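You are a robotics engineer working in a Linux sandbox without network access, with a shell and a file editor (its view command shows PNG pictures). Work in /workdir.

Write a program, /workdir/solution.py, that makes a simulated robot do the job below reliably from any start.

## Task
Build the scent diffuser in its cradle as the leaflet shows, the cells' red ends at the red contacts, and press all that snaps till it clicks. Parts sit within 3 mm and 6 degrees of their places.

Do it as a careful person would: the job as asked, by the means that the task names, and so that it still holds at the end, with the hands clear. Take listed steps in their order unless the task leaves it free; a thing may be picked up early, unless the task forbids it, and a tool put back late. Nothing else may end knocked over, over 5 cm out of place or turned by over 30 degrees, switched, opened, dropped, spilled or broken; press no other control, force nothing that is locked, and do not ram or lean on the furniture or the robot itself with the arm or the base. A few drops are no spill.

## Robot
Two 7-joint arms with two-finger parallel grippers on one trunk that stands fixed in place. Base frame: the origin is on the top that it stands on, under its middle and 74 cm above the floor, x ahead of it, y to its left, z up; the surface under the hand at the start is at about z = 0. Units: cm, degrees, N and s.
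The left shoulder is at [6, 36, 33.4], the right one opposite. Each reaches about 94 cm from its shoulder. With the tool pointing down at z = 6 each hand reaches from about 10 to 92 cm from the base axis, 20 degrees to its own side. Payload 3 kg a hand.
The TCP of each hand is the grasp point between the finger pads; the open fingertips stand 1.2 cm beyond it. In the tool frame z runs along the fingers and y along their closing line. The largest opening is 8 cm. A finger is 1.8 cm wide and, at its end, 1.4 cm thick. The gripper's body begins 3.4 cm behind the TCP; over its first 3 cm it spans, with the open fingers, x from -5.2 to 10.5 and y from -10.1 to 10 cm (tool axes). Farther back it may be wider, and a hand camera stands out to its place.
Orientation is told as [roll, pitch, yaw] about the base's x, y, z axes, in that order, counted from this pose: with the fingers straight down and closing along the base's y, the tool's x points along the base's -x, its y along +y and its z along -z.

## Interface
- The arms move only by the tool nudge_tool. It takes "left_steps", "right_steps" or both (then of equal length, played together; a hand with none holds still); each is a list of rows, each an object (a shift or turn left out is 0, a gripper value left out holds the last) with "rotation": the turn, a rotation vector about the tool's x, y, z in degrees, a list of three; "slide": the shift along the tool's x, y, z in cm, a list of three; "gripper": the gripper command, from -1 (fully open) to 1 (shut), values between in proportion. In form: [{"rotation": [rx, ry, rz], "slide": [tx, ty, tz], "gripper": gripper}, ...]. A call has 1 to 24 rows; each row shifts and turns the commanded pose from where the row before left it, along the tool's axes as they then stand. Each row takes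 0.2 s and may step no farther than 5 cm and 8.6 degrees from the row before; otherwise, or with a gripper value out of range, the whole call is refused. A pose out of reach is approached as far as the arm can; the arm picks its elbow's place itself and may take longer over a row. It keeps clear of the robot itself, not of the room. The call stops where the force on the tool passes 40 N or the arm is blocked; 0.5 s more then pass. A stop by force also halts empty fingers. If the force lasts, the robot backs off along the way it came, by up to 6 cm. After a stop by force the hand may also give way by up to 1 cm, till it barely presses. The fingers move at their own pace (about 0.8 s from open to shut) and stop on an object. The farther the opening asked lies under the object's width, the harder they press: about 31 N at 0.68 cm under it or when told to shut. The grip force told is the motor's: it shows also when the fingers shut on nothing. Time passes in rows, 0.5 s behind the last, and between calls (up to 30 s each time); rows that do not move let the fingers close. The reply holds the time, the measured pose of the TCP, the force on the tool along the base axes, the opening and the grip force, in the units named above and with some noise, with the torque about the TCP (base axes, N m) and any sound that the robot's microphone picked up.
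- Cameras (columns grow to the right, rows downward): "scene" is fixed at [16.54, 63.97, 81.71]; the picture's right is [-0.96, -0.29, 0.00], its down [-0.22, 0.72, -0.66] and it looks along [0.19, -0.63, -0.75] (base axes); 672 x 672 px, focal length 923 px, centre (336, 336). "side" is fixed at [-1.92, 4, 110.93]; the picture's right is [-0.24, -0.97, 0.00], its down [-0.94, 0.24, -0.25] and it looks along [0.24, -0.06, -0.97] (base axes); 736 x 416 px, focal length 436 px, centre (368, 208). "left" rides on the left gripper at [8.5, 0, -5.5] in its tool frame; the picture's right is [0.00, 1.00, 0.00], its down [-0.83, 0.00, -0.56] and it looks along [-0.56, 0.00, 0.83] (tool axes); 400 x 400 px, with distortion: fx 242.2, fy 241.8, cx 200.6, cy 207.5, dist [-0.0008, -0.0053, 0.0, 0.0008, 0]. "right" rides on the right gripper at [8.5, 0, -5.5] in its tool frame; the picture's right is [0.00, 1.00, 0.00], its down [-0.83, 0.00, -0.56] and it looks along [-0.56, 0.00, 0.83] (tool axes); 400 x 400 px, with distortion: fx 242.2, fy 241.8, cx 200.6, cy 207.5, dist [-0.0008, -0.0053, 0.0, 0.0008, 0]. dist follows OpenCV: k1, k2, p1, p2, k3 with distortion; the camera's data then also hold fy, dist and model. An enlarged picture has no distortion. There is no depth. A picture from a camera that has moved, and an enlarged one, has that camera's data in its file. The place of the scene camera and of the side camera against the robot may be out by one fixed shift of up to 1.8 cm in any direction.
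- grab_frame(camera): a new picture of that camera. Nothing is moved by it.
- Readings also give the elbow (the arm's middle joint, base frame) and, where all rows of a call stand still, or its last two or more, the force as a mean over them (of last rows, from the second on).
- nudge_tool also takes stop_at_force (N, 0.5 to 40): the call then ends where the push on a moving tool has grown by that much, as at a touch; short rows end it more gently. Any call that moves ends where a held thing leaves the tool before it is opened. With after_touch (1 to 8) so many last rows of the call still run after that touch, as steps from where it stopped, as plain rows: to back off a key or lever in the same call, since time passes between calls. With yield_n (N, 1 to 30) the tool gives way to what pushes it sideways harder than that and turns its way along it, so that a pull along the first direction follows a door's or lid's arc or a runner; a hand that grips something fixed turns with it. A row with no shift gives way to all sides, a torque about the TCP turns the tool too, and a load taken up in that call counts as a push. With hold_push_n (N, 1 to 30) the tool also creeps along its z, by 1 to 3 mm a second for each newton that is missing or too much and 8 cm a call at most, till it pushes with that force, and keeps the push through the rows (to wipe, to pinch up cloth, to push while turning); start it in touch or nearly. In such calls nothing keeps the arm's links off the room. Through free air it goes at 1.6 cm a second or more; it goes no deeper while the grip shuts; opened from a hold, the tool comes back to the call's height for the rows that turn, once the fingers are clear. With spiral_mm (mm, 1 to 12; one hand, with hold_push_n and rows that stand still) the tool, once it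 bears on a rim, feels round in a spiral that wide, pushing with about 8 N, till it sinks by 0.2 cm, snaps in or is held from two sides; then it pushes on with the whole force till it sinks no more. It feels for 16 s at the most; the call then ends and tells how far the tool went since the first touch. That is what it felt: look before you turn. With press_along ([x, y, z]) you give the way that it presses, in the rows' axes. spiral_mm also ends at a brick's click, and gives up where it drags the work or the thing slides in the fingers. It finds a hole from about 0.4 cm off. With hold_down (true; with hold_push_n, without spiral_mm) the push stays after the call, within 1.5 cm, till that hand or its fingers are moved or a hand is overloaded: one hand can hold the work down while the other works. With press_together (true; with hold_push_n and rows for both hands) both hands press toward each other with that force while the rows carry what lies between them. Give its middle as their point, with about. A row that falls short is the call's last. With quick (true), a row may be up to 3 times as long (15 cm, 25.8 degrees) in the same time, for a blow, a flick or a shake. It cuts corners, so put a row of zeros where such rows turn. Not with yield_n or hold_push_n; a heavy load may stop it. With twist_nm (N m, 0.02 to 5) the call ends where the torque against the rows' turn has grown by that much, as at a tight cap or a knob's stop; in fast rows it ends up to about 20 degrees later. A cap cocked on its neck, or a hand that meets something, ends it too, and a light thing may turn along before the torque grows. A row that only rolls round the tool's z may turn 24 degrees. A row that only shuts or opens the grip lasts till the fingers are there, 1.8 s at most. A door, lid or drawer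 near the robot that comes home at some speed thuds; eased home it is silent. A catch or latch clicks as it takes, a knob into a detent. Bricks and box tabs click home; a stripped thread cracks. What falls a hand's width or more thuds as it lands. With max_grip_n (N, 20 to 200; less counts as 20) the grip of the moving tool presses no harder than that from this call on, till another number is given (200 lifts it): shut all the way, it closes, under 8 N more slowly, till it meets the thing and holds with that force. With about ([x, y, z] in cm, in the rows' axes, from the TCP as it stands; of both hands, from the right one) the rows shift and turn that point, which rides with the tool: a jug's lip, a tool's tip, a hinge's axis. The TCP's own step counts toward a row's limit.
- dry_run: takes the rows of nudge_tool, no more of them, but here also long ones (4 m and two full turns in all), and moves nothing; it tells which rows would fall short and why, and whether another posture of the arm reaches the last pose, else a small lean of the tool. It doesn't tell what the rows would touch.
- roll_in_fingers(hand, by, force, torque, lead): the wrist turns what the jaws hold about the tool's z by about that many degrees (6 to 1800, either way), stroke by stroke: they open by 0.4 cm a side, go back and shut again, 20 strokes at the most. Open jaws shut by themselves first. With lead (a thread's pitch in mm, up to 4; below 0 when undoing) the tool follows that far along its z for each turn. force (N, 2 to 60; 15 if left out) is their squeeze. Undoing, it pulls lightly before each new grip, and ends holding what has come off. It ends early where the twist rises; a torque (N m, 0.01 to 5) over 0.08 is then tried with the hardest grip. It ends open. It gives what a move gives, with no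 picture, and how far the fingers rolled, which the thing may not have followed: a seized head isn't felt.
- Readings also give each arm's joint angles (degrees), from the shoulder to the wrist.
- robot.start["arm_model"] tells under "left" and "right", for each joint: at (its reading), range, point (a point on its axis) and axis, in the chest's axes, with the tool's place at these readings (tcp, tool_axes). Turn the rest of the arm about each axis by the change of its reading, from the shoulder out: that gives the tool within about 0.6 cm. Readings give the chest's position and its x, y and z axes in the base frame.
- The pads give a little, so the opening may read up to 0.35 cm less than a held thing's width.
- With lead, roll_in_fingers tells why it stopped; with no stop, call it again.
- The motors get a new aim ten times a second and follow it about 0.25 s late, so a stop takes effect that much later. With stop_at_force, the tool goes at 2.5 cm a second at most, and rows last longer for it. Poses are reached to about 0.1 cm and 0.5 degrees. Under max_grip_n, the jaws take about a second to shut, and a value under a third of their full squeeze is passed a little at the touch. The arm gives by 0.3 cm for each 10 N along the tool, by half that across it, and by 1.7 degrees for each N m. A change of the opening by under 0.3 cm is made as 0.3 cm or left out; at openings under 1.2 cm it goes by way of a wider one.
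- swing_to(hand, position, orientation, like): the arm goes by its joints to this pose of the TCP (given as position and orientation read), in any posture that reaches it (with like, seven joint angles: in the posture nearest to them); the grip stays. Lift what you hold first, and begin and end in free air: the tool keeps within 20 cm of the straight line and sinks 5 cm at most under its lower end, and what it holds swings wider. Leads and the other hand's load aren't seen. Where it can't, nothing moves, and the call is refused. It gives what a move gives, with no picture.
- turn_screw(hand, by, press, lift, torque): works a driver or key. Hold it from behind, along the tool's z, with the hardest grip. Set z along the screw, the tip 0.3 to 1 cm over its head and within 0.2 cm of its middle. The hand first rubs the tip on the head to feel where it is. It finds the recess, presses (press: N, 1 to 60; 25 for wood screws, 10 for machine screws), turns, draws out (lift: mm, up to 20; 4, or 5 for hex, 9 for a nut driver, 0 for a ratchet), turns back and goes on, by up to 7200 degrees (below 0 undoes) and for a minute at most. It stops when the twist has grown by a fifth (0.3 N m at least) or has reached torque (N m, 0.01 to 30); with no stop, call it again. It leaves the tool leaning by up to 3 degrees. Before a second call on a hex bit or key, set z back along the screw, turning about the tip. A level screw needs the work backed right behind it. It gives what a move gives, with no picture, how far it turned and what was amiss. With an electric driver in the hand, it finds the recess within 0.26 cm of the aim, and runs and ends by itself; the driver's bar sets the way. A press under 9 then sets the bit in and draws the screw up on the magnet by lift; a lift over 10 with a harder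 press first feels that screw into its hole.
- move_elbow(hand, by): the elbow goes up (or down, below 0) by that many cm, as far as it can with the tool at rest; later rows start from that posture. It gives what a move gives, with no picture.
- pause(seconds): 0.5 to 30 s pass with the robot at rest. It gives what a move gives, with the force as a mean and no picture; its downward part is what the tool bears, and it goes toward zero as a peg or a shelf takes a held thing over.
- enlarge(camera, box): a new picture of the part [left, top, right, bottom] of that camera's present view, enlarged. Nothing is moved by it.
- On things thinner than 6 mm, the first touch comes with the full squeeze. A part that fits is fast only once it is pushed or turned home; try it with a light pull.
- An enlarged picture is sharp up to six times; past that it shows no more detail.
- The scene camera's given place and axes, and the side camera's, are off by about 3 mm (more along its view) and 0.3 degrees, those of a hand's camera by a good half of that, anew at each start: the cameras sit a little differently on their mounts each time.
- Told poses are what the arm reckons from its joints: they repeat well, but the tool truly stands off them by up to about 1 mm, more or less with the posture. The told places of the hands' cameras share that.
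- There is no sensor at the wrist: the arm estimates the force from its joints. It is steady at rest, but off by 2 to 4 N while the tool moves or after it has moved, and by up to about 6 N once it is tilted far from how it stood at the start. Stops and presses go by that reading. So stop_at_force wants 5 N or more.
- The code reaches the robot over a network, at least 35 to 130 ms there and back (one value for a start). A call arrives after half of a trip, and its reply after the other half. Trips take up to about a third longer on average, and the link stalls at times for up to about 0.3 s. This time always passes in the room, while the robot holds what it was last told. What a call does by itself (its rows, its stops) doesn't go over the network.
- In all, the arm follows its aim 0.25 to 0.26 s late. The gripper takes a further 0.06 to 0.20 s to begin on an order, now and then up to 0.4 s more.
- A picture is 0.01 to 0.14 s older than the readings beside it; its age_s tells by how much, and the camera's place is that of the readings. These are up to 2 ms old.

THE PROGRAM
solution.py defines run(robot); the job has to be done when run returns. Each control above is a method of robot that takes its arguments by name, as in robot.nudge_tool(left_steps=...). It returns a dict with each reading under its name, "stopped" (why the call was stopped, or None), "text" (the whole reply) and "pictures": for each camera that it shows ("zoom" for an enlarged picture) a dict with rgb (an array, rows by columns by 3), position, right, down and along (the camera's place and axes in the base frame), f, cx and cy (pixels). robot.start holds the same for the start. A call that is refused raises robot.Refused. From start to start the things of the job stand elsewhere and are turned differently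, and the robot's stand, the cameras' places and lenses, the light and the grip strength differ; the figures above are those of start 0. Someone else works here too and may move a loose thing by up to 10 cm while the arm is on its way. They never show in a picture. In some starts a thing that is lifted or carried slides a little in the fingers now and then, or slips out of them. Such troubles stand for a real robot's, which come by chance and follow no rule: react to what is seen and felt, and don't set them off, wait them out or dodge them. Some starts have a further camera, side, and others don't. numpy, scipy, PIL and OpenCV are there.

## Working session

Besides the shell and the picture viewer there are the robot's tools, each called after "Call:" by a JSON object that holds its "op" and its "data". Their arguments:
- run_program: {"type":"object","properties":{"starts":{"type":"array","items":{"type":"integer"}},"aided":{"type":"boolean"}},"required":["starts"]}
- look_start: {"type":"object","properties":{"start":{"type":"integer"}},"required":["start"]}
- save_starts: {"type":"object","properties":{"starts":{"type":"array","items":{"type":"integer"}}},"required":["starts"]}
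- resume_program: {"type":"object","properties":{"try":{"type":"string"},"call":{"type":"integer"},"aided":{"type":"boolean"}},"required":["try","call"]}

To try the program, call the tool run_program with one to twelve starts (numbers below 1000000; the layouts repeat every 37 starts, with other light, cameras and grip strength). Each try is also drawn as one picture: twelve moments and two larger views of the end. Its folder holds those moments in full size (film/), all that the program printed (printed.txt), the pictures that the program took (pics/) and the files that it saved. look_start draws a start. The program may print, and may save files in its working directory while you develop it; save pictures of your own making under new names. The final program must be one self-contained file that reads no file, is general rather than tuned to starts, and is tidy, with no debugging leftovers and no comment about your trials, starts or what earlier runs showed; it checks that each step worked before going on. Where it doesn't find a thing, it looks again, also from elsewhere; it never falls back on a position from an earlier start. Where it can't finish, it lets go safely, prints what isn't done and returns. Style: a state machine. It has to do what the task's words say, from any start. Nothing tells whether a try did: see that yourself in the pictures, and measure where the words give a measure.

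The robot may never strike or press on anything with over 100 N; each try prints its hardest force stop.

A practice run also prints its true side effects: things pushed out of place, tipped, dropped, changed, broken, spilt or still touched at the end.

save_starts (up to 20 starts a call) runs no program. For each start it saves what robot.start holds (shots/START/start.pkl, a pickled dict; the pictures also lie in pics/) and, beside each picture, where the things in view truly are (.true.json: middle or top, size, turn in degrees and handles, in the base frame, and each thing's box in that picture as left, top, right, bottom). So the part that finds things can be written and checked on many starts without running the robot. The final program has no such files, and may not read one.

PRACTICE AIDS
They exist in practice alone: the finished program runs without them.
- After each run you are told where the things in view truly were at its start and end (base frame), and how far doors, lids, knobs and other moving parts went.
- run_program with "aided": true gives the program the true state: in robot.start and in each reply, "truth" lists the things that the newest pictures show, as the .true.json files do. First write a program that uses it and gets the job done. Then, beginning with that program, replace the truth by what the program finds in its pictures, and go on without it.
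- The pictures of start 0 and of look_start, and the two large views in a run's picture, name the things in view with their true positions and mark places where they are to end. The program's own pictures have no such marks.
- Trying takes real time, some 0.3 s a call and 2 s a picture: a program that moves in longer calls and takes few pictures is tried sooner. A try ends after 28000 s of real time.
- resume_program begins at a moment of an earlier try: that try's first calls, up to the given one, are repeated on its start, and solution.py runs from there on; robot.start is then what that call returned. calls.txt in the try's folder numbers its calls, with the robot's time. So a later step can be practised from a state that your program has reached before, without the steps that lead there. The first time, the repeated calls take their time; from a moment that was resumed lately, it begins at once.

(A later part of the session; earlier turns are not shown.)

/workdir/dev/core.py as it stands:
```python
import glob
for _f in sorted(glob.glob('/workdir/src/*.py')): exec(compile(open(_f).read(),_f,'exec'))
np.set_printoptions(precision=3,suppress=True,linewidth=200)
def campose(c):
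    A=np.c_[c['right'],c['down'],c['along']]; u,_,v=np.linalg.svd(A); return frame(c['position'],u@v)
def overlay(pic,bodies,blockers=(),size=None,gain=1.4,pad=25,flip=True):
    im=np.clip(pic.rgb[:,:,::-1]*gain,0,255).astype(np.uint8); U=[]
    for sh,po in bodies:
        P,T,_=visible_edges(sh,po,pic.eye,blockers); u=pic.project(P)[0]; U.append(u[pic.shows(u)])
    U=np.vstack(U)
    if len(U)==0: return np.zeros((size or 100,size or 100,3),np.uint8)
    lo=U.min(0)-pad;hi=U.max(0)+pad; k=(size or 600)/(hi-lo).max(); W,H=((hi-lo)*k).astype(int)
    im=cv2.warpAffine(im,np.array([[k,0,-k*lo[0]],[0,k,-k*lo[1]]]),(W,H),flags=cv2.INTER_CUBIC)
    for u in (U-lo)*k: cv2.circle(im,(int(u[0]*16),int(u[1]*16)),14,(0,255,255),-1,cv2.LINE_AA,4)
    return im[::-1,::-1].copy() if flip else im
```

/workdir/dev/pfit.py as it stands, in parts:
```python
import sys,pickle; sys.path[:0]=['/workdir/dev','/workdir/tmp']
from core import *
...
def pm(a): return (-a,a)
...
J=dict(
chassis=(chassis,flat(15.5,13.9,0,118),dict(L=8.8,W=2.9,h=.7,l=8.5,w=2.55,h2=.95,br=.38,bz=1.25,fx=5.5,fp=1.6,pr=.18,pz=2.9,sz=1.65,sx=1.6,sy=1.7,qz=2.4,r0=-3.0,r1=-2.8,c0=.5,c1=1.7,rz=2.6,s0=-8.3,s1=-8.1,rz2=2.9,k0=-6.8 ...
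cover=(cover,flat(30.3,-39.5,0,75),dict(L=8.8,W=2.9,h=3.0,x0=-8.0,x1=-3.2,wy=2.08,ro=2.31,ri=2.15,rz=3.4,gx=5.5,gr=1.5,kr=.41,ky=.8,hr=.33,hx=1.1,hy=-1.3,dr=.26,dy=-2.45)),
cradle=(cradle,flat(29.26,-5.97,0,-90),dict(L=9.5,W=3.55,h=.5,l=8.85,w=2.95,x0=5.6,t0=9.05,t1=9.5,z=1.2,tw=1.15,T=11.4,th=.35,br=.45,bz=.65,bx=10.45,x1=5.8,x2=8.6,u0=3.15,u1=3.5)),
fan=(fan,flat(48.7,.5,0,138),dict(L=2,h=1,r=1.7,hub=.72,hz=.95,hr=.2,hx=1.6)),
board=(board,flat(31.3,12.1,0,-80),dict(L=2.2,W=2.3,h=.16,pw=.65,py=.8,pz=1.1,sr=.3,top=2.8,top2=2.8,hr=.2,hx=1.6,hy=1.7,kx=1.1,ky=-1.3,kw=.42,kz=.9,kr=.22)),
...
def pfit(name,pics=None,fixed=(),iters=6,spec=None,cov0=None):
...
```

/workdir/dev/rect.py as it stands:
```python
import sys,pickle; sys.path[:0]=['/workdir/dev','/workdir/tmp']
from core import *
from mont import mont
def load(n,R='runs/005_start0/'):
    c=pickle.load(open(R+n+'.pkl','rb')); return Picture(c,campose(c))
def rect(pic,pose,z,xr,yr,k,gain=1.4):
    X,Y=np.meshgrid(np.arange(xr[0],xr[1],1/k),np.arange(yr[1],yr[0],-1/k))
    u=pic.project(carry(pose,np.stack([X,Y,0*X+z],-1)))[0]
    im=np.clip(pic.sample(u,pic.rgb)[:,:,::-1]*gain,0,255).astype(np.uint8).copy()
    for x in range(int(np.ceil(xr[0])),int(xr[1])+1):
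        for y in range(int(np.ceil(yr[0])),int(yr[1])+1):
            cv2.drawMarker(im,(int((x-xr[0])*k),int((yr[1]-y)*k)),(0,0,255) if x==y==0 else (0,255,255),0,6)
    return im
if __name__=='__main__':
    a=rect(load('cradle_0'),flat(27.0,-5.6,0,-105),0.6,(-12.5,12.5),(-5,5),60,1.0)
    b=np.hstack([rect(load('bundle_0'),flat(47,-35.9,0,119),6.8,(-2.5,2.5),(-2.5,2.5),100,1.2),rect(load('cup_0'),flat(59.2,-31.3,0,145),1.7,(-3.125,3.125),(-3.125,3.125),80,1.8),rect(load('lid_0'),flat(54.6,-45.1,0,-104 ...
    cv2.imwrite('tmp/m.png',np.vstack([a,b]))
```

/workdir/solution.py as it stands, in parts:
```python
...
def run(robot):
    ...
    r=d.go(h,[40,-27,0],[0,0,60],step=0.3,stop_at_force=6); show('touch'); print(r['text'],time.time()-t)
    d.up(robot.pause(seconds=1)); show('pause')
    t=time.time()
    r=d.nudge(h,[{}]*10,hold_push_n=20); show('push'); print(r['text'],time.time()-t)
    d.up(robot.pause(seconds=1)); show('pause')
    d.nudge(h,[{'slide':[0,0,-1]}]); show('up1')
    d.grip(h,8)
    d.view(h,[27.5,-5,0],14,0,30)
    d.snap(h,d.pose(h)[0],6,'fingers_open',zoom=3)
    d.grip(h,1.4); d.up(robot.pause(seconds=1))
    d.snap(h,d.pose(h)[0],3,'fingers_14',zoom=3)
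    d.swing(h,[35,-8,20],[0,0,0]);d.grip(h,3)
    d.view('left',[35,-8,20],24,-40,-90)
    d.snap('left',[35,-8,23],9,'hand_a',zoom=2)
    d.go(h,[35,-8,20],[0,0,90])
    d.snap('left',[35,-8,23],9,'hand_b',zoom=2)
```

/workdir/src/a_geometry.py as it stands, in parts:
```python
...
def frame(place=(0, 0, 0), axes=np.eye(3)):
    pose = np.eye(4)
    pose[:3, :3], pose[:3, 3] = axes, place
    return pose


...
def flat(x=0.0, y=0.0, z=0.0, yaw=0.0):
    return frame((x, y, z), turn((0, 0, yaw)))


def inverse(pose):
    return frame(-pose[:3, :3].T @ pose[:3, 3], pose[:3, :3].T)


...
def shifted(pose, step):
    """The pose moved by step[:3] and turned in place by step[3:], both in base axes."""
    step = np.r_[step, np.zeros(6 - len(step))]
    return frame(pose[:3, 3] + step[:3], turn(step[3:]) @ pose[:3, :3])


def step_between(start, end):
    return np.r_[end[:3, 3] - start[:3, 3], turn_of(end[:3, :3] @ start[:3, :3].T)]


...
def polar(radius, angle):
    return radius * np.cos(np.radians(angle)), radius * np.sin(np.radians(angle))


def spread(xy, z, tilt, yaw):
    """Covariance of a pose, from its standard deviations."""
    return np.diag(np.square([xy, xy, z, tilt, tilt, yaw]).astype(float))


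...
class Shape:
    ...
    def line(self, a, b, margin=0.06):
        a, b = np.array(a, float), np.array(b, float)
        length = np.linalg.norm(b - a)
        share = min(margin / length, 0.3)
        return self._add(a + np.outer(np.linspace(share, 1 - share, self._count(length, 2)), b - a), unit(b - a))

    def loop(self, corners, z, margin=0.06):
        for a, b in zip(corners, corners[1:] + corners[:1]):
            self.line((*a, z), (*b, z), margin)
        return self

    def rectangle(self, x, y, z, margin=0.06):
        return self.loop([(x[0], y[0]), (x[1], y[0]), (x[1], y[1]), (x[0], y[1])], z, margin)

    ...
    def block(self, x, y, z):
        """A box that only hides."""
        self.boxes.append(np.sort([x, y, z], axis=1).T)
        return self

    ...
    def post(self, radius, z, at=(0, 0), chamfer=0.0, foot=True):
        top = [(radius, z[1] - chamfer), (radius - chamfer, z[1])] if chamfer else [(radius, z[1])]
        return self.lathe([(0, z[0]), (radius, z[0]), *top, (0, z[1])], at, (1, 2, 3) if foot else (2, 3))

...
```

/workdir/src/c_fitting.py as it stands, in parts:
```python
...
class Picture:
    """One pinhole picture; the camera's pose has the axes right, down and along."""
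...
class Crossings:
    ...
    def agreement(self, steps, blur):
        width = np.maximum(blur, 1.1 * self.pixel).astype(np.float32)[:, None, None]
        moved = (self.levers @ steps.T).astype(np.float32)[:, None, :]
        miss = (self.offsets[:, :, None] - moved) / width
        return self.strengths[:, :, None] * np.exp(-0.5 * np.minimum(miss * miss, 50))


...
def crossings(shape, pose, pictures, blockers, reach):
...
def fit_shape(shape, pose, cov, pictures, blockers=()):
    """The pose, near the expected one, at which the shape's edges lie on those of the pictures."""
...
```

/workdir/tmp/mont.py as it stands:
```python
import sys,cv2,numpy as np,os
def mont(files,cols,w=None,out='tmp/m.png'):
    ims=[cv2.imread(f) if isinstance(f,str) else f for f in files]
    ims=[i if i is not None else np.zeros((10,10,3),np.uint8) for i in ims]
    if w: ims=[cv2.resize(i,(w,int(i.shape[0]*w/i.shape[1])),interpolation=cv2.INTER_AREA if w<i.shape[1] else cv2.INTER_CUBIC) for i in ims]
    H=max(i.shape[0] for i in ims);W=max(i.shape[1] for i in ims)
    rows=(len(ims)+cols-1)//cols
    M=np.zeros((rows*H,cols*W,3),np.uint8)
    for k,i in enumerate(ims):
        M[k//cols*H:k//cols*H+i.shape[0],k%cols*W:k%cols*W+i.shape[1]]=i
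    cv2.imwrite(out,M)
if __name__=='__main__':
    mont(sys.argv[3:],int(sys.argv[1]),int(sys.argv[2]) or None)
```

View /workdir/tmp/m.png

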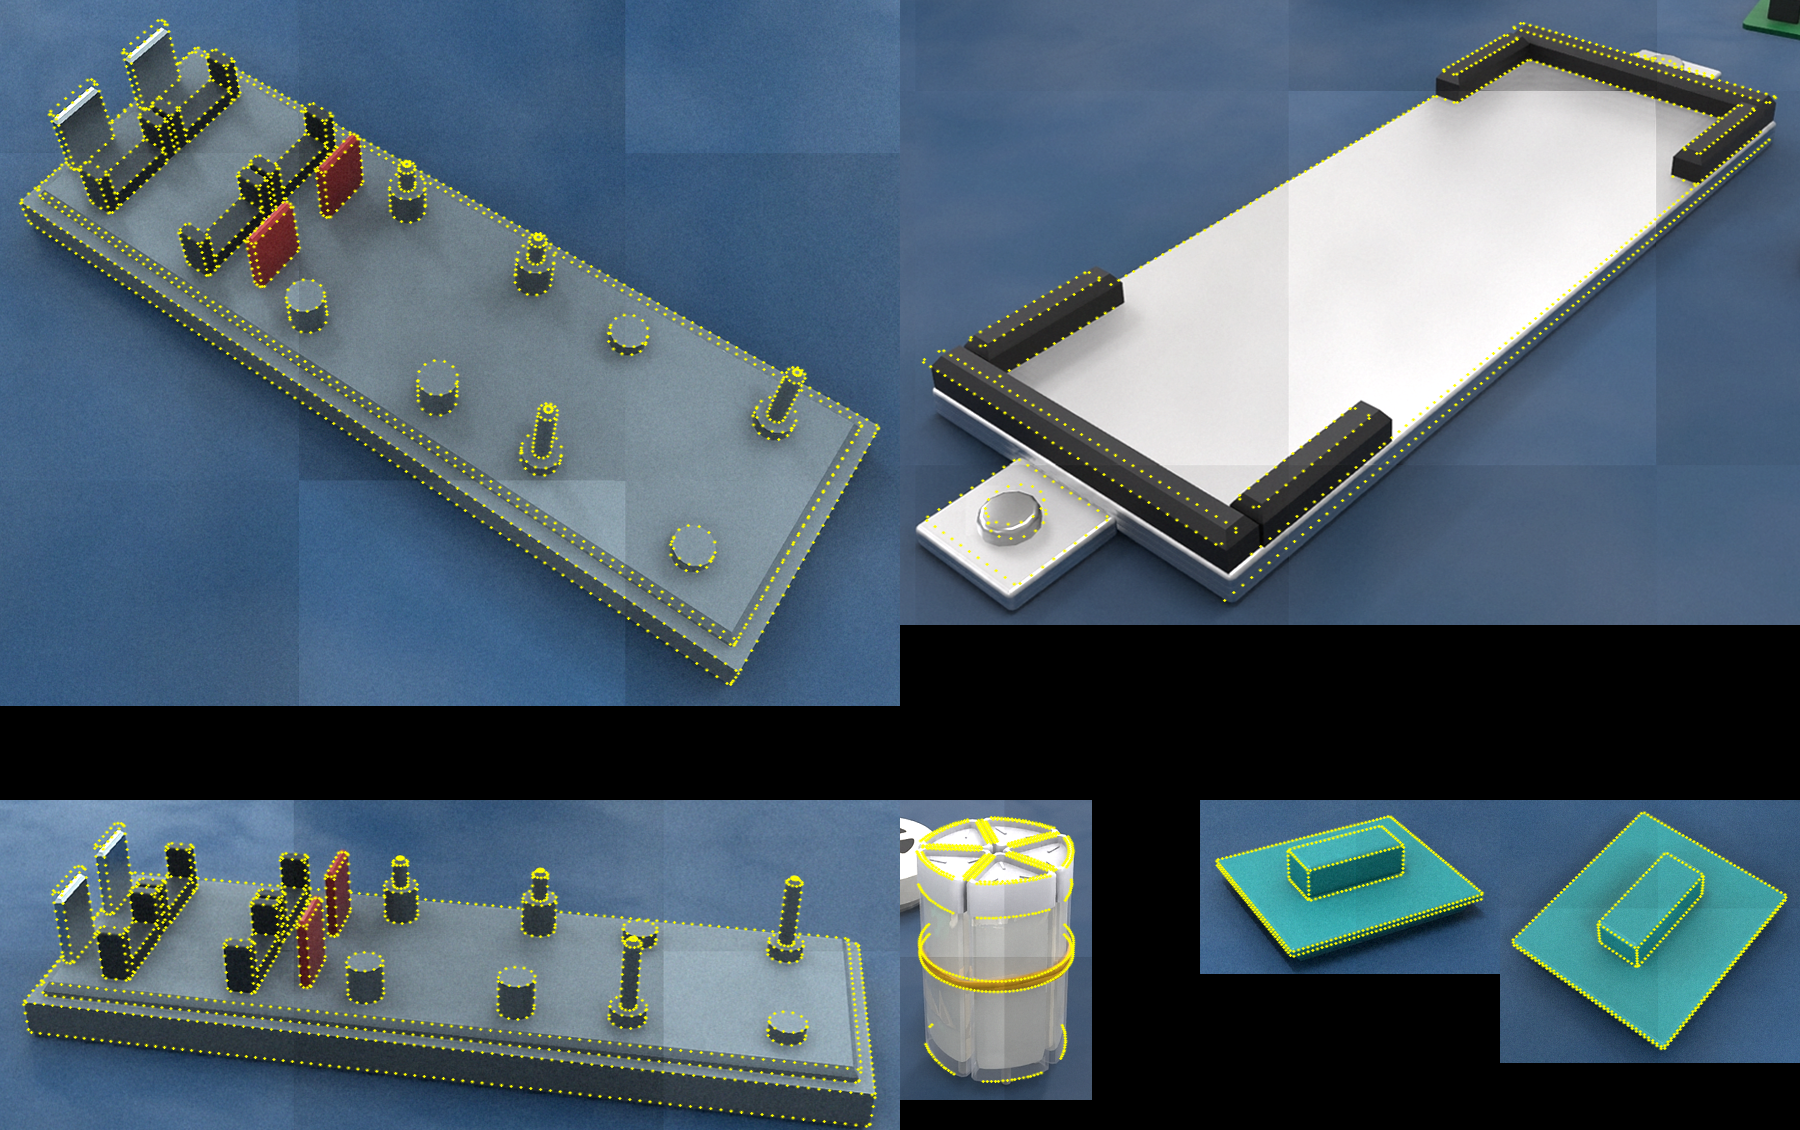

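```bash
cd /workdir; cat > dev/cal1.py <<'E'
import sys; sys.path[:0]=['/workdir/dev','/workdir/tmp']
import pfit as P
from pfit import *
from scipy.optimize import least_squares
c,s=polar(1,34.216)
NOM=frame((8.5,0,-5.5),np.array([[0,1,0],[-c,0,-s],[-s,0,c]]).T)
J['cover'][2].update(h=2.9,rz=3.25,ro=2.32,gr=1.48,kr=.4,hr=.32,dr=.25,wy=2.09)
J['cup'][2].update(z1=1.89,r2=2.45,r3=2.35,r4=2.25,sz=1.89,so=.645,si=.34)
J['lid'][2].update(z0=.7,r=2.766,ra=1.67)
J['bundle'][2].update(z1=3.78,z2=4.09,rb=2.07,zb=.86,a0=1.966,a1=1.92,a2=1.806,u0=.41,v0=.135,u1=1.52,v1=.943)
obs=[]
names=['cover','fan','cup','lid','bundle']
for n in names:
    f,pose,par=J[n]; sh=f(NS(**par))
    for i in range(4):
        pic=load(f'{n}_{i}'); F=fit_shape(sh,pose,spread(.2,.2,.3,1),[pic]); F=fit_shape(sh,F.pose,spread(.1,.1,1,1),[pic])
        obs.append((names.index(n),pic.pose@inverse(NOM),inverse(pic.pose)@F.pose,F.cov))
def res(x,show=False):
    M=shifted(NOM,x[:6]); r=[]
    for k,T,O,C in obs:
        p=J[names[k]][1]; q=shifted(p,[x[6+4*k],x[7+4*k],x[9+4*k],0,0,x[8+4*k]])
        e=step_between(q,T@M@O); r.append(np.linalg.solve(np.linalg.cholesky(C+spread(.03,.03,.08,.08)),e))
        if show: print(names[k],e)
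    return np.r_[np.concatenate(r),x[9::4]/.05]
x=least_squares(res,np.zeros(6+4*len(names))).x; res(x,True); print('mount',x[:6],'obj',x[6:].reshape(-1,4))
def fingers(p,w):
    s=Shape(.06)
    for a in S:
        y=lambda v:a*(w/2+v)
        s.line((p.x0,y(p.a0),p.z1),(p.x0,y(p.a1),p.z1)).line((p.x1,y(p.b0),p.z0),(p.x1,y(p.b1),p.z0)).line((p.x2,y(p.b0),p.z2),(p.x2,y(p.b1)-a*.1,p.z2))
        s.line((p.x1,y(p.c0),p.z0),(p.x1,y(p.c1),p.z1-.2)).line((p.x1,y(p.d0),p.z0),(p.x1,y(p.d1),p.z1-.2)).line((p.x1,y(p.e0),p.z0),(p.x2,y(p.e1),p.z0))
    return s
par=dict(x0=.75,z1=1.2,a0=.05,a1=1.2,x1=.88,z0=-.6,b0=.05,b1=1.0,x2=-.88,z2=-.6,c0=1.05,c1=1.0,d0=1.6,d1=1.45,e0=1.05,e1=1.05)
ims=[]
for n,w in (('fingers_open',8.01),('fingers_14',1.4)):
    c=pickle.load(open(f'runs/006_start0/{n}.pkl','rb')); pic=Picture(c,shifted(NOM,x[:6]))
    sh=fingers(NS(**par),w)
    if w>5: sh.tangents=sh.tangents[sh.points[:,1]>0]; sh.points=sh.points[sh.points[:,1]>0]
    ims.append(overlay(pic,[(sh,np.eye(4))],size=800 if w<5 else 560,pad=40,gain=1.8))
mont(ims,2)
E
python3 dev/cal1.py
```

```text
cover [-0.021  0.008 -0.043  0.083 -0.154  0.016]
cover [ 0.038  0.03  -0.036 -0.036 -0.075 -0.037]
cover [ 0.027 -0.077 -0.016 -0.076 -0.084  0.024]
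cover [-0.027  0.037  0.059  0.074 -0.004 -0.013]
fan [-0.032  0.002 -0.022  0.174 -0.208 -0.003]
fan [-0.029  0.048  0.015  0.152  0.089  0.023]
fan [ 0.052  0.007 -0.046 -0.076 -0.048 -0.001]
fan [ 0.067 -0.08  -0.02  -0.035 -0.042 -0.043]
cup [-0.023  0.019 -0.026 -0.006 -0.048  0.026]
cup [ 0.015  0.066 -0.011  0.148 -0.022  0.023]
cup [ 0.045 -0.028 -0.027 -0.135 -0.001 -0.04 ]
cup [-0.013 -0.094 -0.007 -0.084  0.032 -0.032]
lid [ 0.033 -0.029  0.007 -0.076  0.093  0.009]
lid [-0.046 -0.071  0.001  0.024 -0.004 -0.017]
lid [ 0.004  0.009  0.011 -0.122  0.042 -0.011]
lid [-0.005  0.12   0.013 -0.155  0.069 -0.049]
bundle [ 0.08  -0.046  0.099 -0.202 -0.354  0.018]
bundle [-0.044 -0.162  0.008 -0.337  0.331 -0.051]
bundle [-0.057  0.062  0.007  0.226  0.394 -0.031]
bundle [ 0.002  0.214  0.003  0.293 -0.248  0.218]
mount [-0.008 -0.129 -0.033 -0.013 -0.221  0.053] obj [[-0.007  0.01  -0.09  -0.055]
 [-0.057  0.044  0.236 -0.031]
 [-0.01   0.009  0.186 -0.058]
 [-0.127  0.034  0.102  0.004]
 [-0.101  0.114 -0.102  0.069]]
```

View /workdir/tmp/m.png

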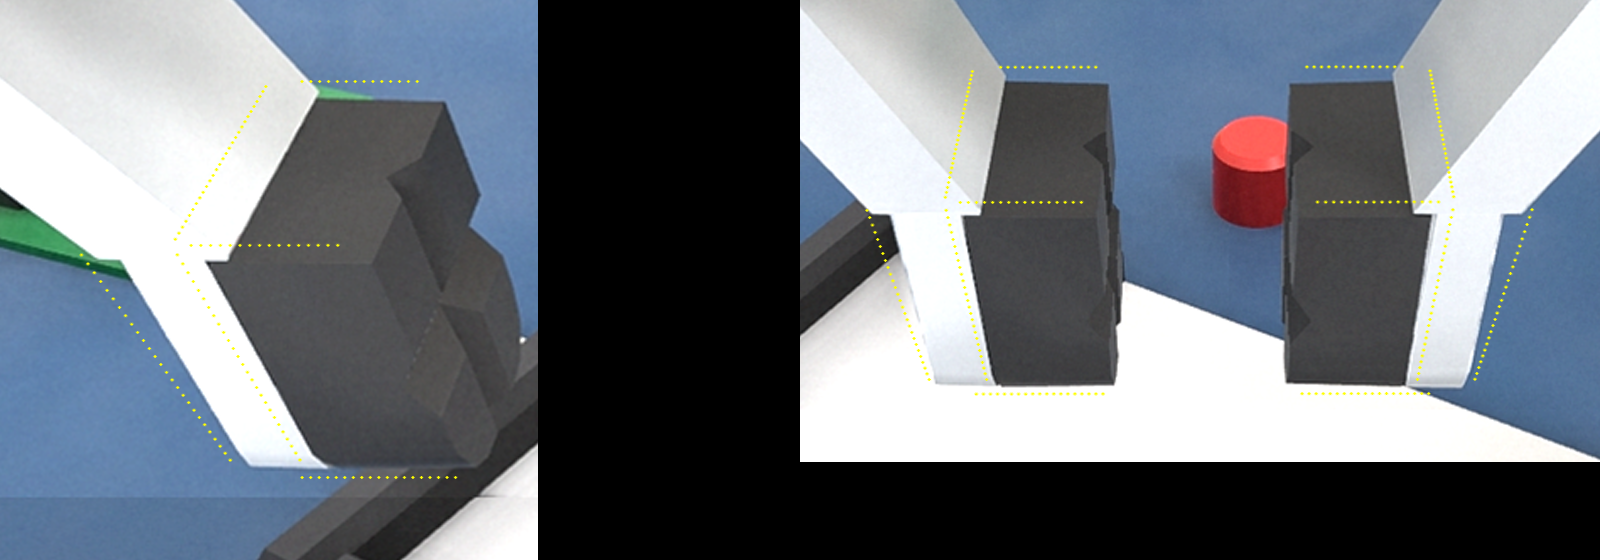

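```bash
cd /workdir; cat > dev/cal2.py <<'E'
import sys; sys.path[:0]=['/workdir/dev','/workdir/tmp']
import pfit as P
from pfit import *
from scipy.optimize import least_squares
from dl import rmat
c,s=polar(1,34.216)
NOM=frame((8.5,0,-5.5),np.array([[0,1,0],[-c,0,-s],[-s,0,c]]).T)
M=shifted(NOM,[-0.008,-0.129,-0.033,-0.013,-0.221,0.053])
def fingers(x,w):
    s=Shape(.05); x=np.reshape(x,(-1,2,3))
    for a in S:
        for l in x: s.line(*[(q[0],a*(w/2+q[1]),q[2]) for q in l],margin=.08)
    return s
x0=np.array([[(.85,.9,-.5),(.85,.9,1.0)],[(.85,.8,-.5),(-.85,.8,-.5)],[(.75,.1,1.13),(.75,.8,1.13)],[(-.85,.05,-.47),(-.85,.7,-.47)]]).ravel()
pics=[(Picture(pickle.load(open(f'runs/006_start0/{n}.pkl','rb')),M),w) for n,w in (('fingers_open',8.01),('fingers_14',1.4))]
x=x0.copy()
for it in range(12):
    H=np.eye(len(x))/.1**2; g=(x0-x)/.1**2; sup=[]
    for pic,w in pics:
        sh=fingers(x,w); cr=crossings(sh,np.eye(4),[pic],(),.3)
        D=np.stack([((fingers(x+1e-5*e,w).points-sh.points)[cr.index]*cr.levers[:,:3]).sum(1)/1e-5 for e in np.eye(len(x))],1)
        ag=cr.agreement(np.zeros((1,6)),max(.08*.7**it,.015))[:,:,0]; b=ag.argmax(1); r=np.arange(len(b)); wt=ag[r,b]/.02**2
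        H+=D.T*wt@D; g+=D.T*wt@cr.offsets[r,b]; sup.append(ag[r,b].mean())
    x=x+np.linalg.solve(H,g)
print(x.reshape(-1,6),sup)
mont([overlay(pic,[(fingers(x,w),np.eye(4))],size=1200,pad=30,gain=1.5) for pic,w in pics[:1]],1)
E_=[]
for s in range(37):
    st=pickle.load(open(f'shots/{s}/start.pkl','rb'))
    for h in ('left','right'):
        c=dict(st['pictures'][h]); K=np.array([[c['f'],0,c['cx']-.5],[0,c['fy'],c['cy']-.5],[0,0,1]]); K2=np.array([[c['f']*2,0,c['cx']*2-.5],[0,c['f']*2,c['cy']*2-.5],[0,0,1]])
        m=cv2.initUndistortRectifyMap(K,np.array(c['dist']),None,K2,(800,800),cv2.CV_32FC1)
        c.update(rgb=cv2.remap(c['rgb'],*m,cv2.INTER_CUBIC),f=c['f']*2,cx=c['cx']*2,cy=c['cy']*2)
        F=fit_shape(fingers(x,8.0),np.eye(4),spread(.15,.15,.15,.15),[Picture(c,NOM)])
        E_.append(np.r_[step_between(np.eye(4),F.pose),F.support])
E_=np.array(E_); print(E_[:4]); print(E_.mean(0),E_.std(0),np.abs(E_).max(0),E_[:,6].min())
E
python3 dev/cal2.py
```

```text
[[ 0.872  0.913 -0.499  0.826  0.924  0.999]
 [ 0.85   0.785 -0.501 -0.85   0.786 -0.492]
 [ 0.738  0.101  1.107  0.748  0.8    1.122]
 [-0.858  0.05  -0.481 -0.865  0.699 -0.495]] [np.float32(0.6546601), np.float32(0.6306694)]
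[[ 0.078  0.123 -0.047  0.059  0.019 -0.045  0.804]
 [ 0.02   0.154  0.074 -0.004  0.016 -0.008  0.773]
 [ 0.126 -0.033 -0.089  0.119  0.075 -0.1    0.684]
 [-0.13  -0.175 -0.089  0.027  0.017  0.049  0.657]]
[ 0.044  0.003 -0.102  0.004  0.036 -0.012  0.661] [0.141 0.104 0.182 0.081 0.023 0.058 0.135] [0.367 0.253 0.578 0.231 0.083 0.132 0.827] 0.3507414162158966
```

```bash
cd /workdir; cat >> dev/cal2.py <<'E'
E_=[];ims=[]
a=NOM[:3,2]; C=spread(.1,.1,.12,.12); C[:3,:3]+=np.outer(a,a)*.2**2
for s in range(37):
    st=pickle.load(open(f'shots/{s}/start.pkl','rb'))
    for h in ('left','right'):
        c=dict(st['pictures'][h]); K=np.array([[c['f'],0,c['cx']-.5],[0,c['fy'],c['cy']-.5],[0,0,1]]); K2=np.array([[c['f']*2,0,c['cx']*2-.5],[0,c['f']*2,c['cy']*2-.5],[0,0,1]])
        m=cv2.initUndistortRectifyMap(K,np.array(c['dist']),None,K2,(800,800),cv2.CV_32FC1)
        c.update(rgb=cv2.remap(c['rgb'],*m,cv2.INTER_CUBIC),f=c['f']*2,cx=c['cx']*2,cy=c['cy']*2)
        sh=fingers(x,8.0); F=fit_shape(sh,np.eye(4),C,[Picture(c,NOM)])
        e=step_between(np.eye(4),F.pose); E_.append(np.r_[e[:3]@NOM[:3,:3],e[3:],F.support])
        if s<6:
            sh.tangents=sh.tangents[sh.points[:,1]>0]; sh.points=sh.points[sh.points[:,1]>0]
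            ims.append(overlay(Picture(c,NOM),[(sh,F.pose)],size=260,pad=14))
E_=np.array(E_); print(E_.mean(0),E_.std(0),np.abs(E_).max(0),E_[:,6].min()); print(np.sort(E_[:,2]).round(2)); mont(ims,6)
E
python3 dev/cal2.py | tail -4
```

```text
[ 0.     0.019 -0.113  0.006  0.025 -0.009  0.668] [0.105 0.108 0.211 0.076 0.013 0.053 0.136] [0.253 0.254 0.623 0.219 0.054 0.121 0.828] 0.3473176658153534
[-0.62 -0.57 -0.55 -0.43 -0.42 -0.42 -0.42 -0.39 -0.38 -0.38 -0.37 -0.36 -0.32 -0.29 -0.28 -0.27 -0.27 -0.26 -0.26 -0.25 -0.23 -0.22 -0.22 -0.2  -0.2  -0.19 -0.19 -0.18 -0.18 -0.18 -0.16 -0.15 -0.15
 -0.14 -0.13 -0.13 -0.11 -0.1  -0.08 -0.08 -0.08 -0.07 -0.07 -0.07 -0.06 -0.06 -0.06 -0.02 -0.01 -0.01 -0.    0.    0.01  0.02  0.03  0.04  0.04  0.04  0.05  0.05  0.06  0.07  0.1   0.11  0.12  0.13
  0.2   0.22  0.23  0.23  0.25  0.28  0.28  0.32]
```

View /workdir/tmp/m.png

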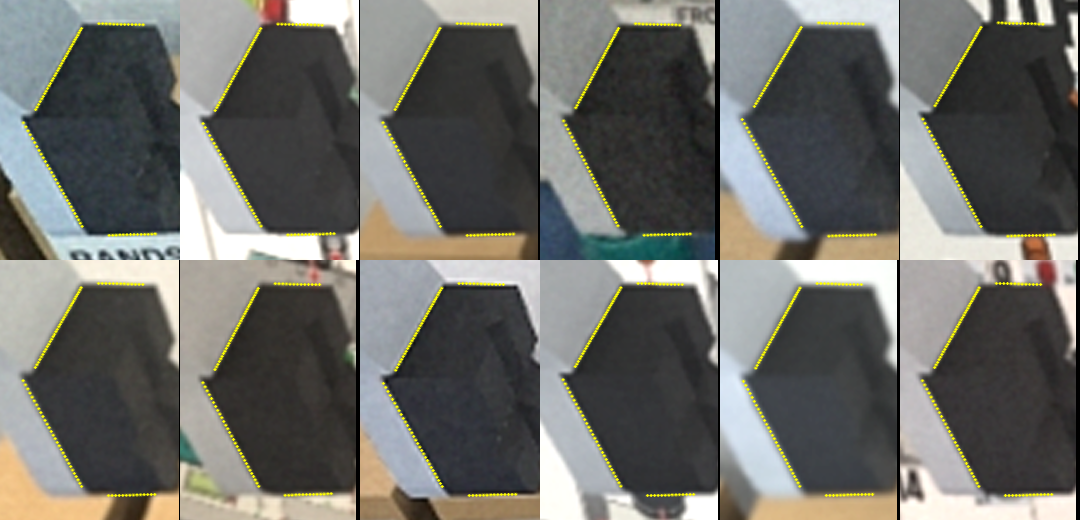

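```bash
cd /workdir; cat > dev/pfit2.py <<'E'
import sys; sys.path[:0]=['/workdir/dev','/workdir/tmp']
import pfit as P
from pfit import *
c,s=polar(1,34.216)
NOM=frame((8.5,0,-5.5),np.array([[0,1,0],[-c,0,-s],[-s,0,c]]).T)
M=shifted(NOM,[-0.008,-0.129,-0.033,-0.013,-0.221,0.053])
def cal(n):
    out=[]
    for i in range(4):
        c=pickle.load(open(f'runs/005_start0/{n}_{i}.pkl','rb')); out.append(Picture(c,campose(c)@inverse(NOM)@M))
    return out
def cradle(p):
    s=Shape()
    for a in S:
        s.line((-p.x0,a*p.W,p.h),(p.x0,a*p.W,p.h)).line((-p.L,a*p.W2,0),(p.L,a*p.W2,0))
        s.line((a*p.l,-p.w,p.h),(a*p.l,p.w,p.h)).line((a*p.l,-p.w,p.zm),(a*p.l,p.w,p.zm)).line((a*p.L,-p.W,p.h),(a*p.L,p.W,p.h))
        s.block((a*p.l,a*p.L),pm(p.W),(0,p.zm)).block((a*(p.l+.2),a*(p.L-.2)),pm(p.W-.2),(0,p.z))
        s.loop([(a*p.L,-p.tw),(a*p.T,-p.tw),(a*p.T,p.tw),(a*p.L,p.tw)],p.th).block((a*p.L,a*p.T),pm(p.tw),(0,p.th)).post(p.br,(p.th,p.bz),(a*p.bx,0))
        for b in S:
            s.box((a*p.x0,a*p.l),(b*p.w,b*p.W),(p.h,p.zm))
            s.rectangle((a*(p.x0+p.c),a*(p.l-p.c)),(b*(p.w+p.c),b*(p.W-p.c2)),p.z).block((a*(p.x0+p.c),a*(p.l-p.c)),(b*(p.w+p.c),b*(p.W-p.c2)),(p.h,p.z))
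    return s.block(pm(p.L),pm(p.W),(0,p.h))
P.SIZE=900
par=dict(L=9.55,W=3.6,W2=3.6,h=.5,l=8.9,w=3.0,x0=5.6,zm=1.0,z=1.2,tw=1.15,T=11.5,th=.3,br=.48,bz=.6,bx=10.5,c=.2,c2=.1)
a=pfit('cradle',cal('cradle'),iters=9,spec=(cradle,flat(29.3,-6.1,0,-90),par),cov0=spread(.08,.05,.1,.3))
J['cover'][2].update(h=3.0,rz=3.35,ro=2.32,gr=1.48,kr=.4,hr=.32,dr=.25,wy=2.09)
b=pfit('cover',cal('cover'),fixed=('L',),iters=9,cov0=spread(.08,.05,.1,.3))
d=pfit('sleeve',cal('sleeve'),iters=9,cov0=spread(.08,.05,.1,1))
cv2.imwrite('tmp/m.png',np.hstack([a[3][:620,:900],cv2.resize(cal('cover')[1].rgb[::-1,::-1,::-1],(900,900))[140:760]]))
E
python3 dev/pfit2.py
```

```text
cradle [0.46, 0.63, 0.58, 0.65] L=9.512 W=3.615 W2=3.608 h=0.658 l=8.864 w=2.932 x0=5.634 zm=1.115 z=1.335 tw=1.156 T=11.520 th=0.426 br=0.444 bz=0.725 bx=10.543 c=0.152 c2=0.127
    [[0.14, 0.05, 0.06, -0.02, -0.0, -0.06], [0.13, 0.08, -0.05, -0.05, 0.03, -0.12], [0.14, 0.06, -0.01, 0.0, 0.02, -0.08], [0.17, 0.05, 0.02, 0.07, 0.03, -0.05]]
cover [0.78, 0.82, 0.83, 0.8] W=2.903 h=2.882 x0=-7.983 x1=-3.204 wy=2.085 ro=2.320 ri=2.136 rz=3.228 gx=5.496 gr=1.477 kr=0.399 ky=0.799 hr=0.319 hx=1.098 hy=-1.295 dr=0.251 dy=-2.454
    [[-0.03, 0.02, -0.06, 0.01, -0.01, -0.07], [0.02, 0.04, -0.06, -0.02, -0.0, -0.13], [0.01, -0.06, -0.04, -0.03, -0.0, -0.05], [-0.04, 0.04, 0.03, 0.08, -0.02, -0.11]]
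sleeve [0.5, 0.45, 0.59, 0.52] r=2.762 ri=2.557 h=3.388
    [[-0.07, 0.07, 0.01, 0.02, -0.02, 1.18], [-0.06, 0.08, -0.02, 0.01, -0.01, 1.12], [-0.05, 0.06, -0.03, -0.01, 0.01, 1.27], [-0.11, 0.06, -0.04, 0.02, -0.02, 0.94]]
```

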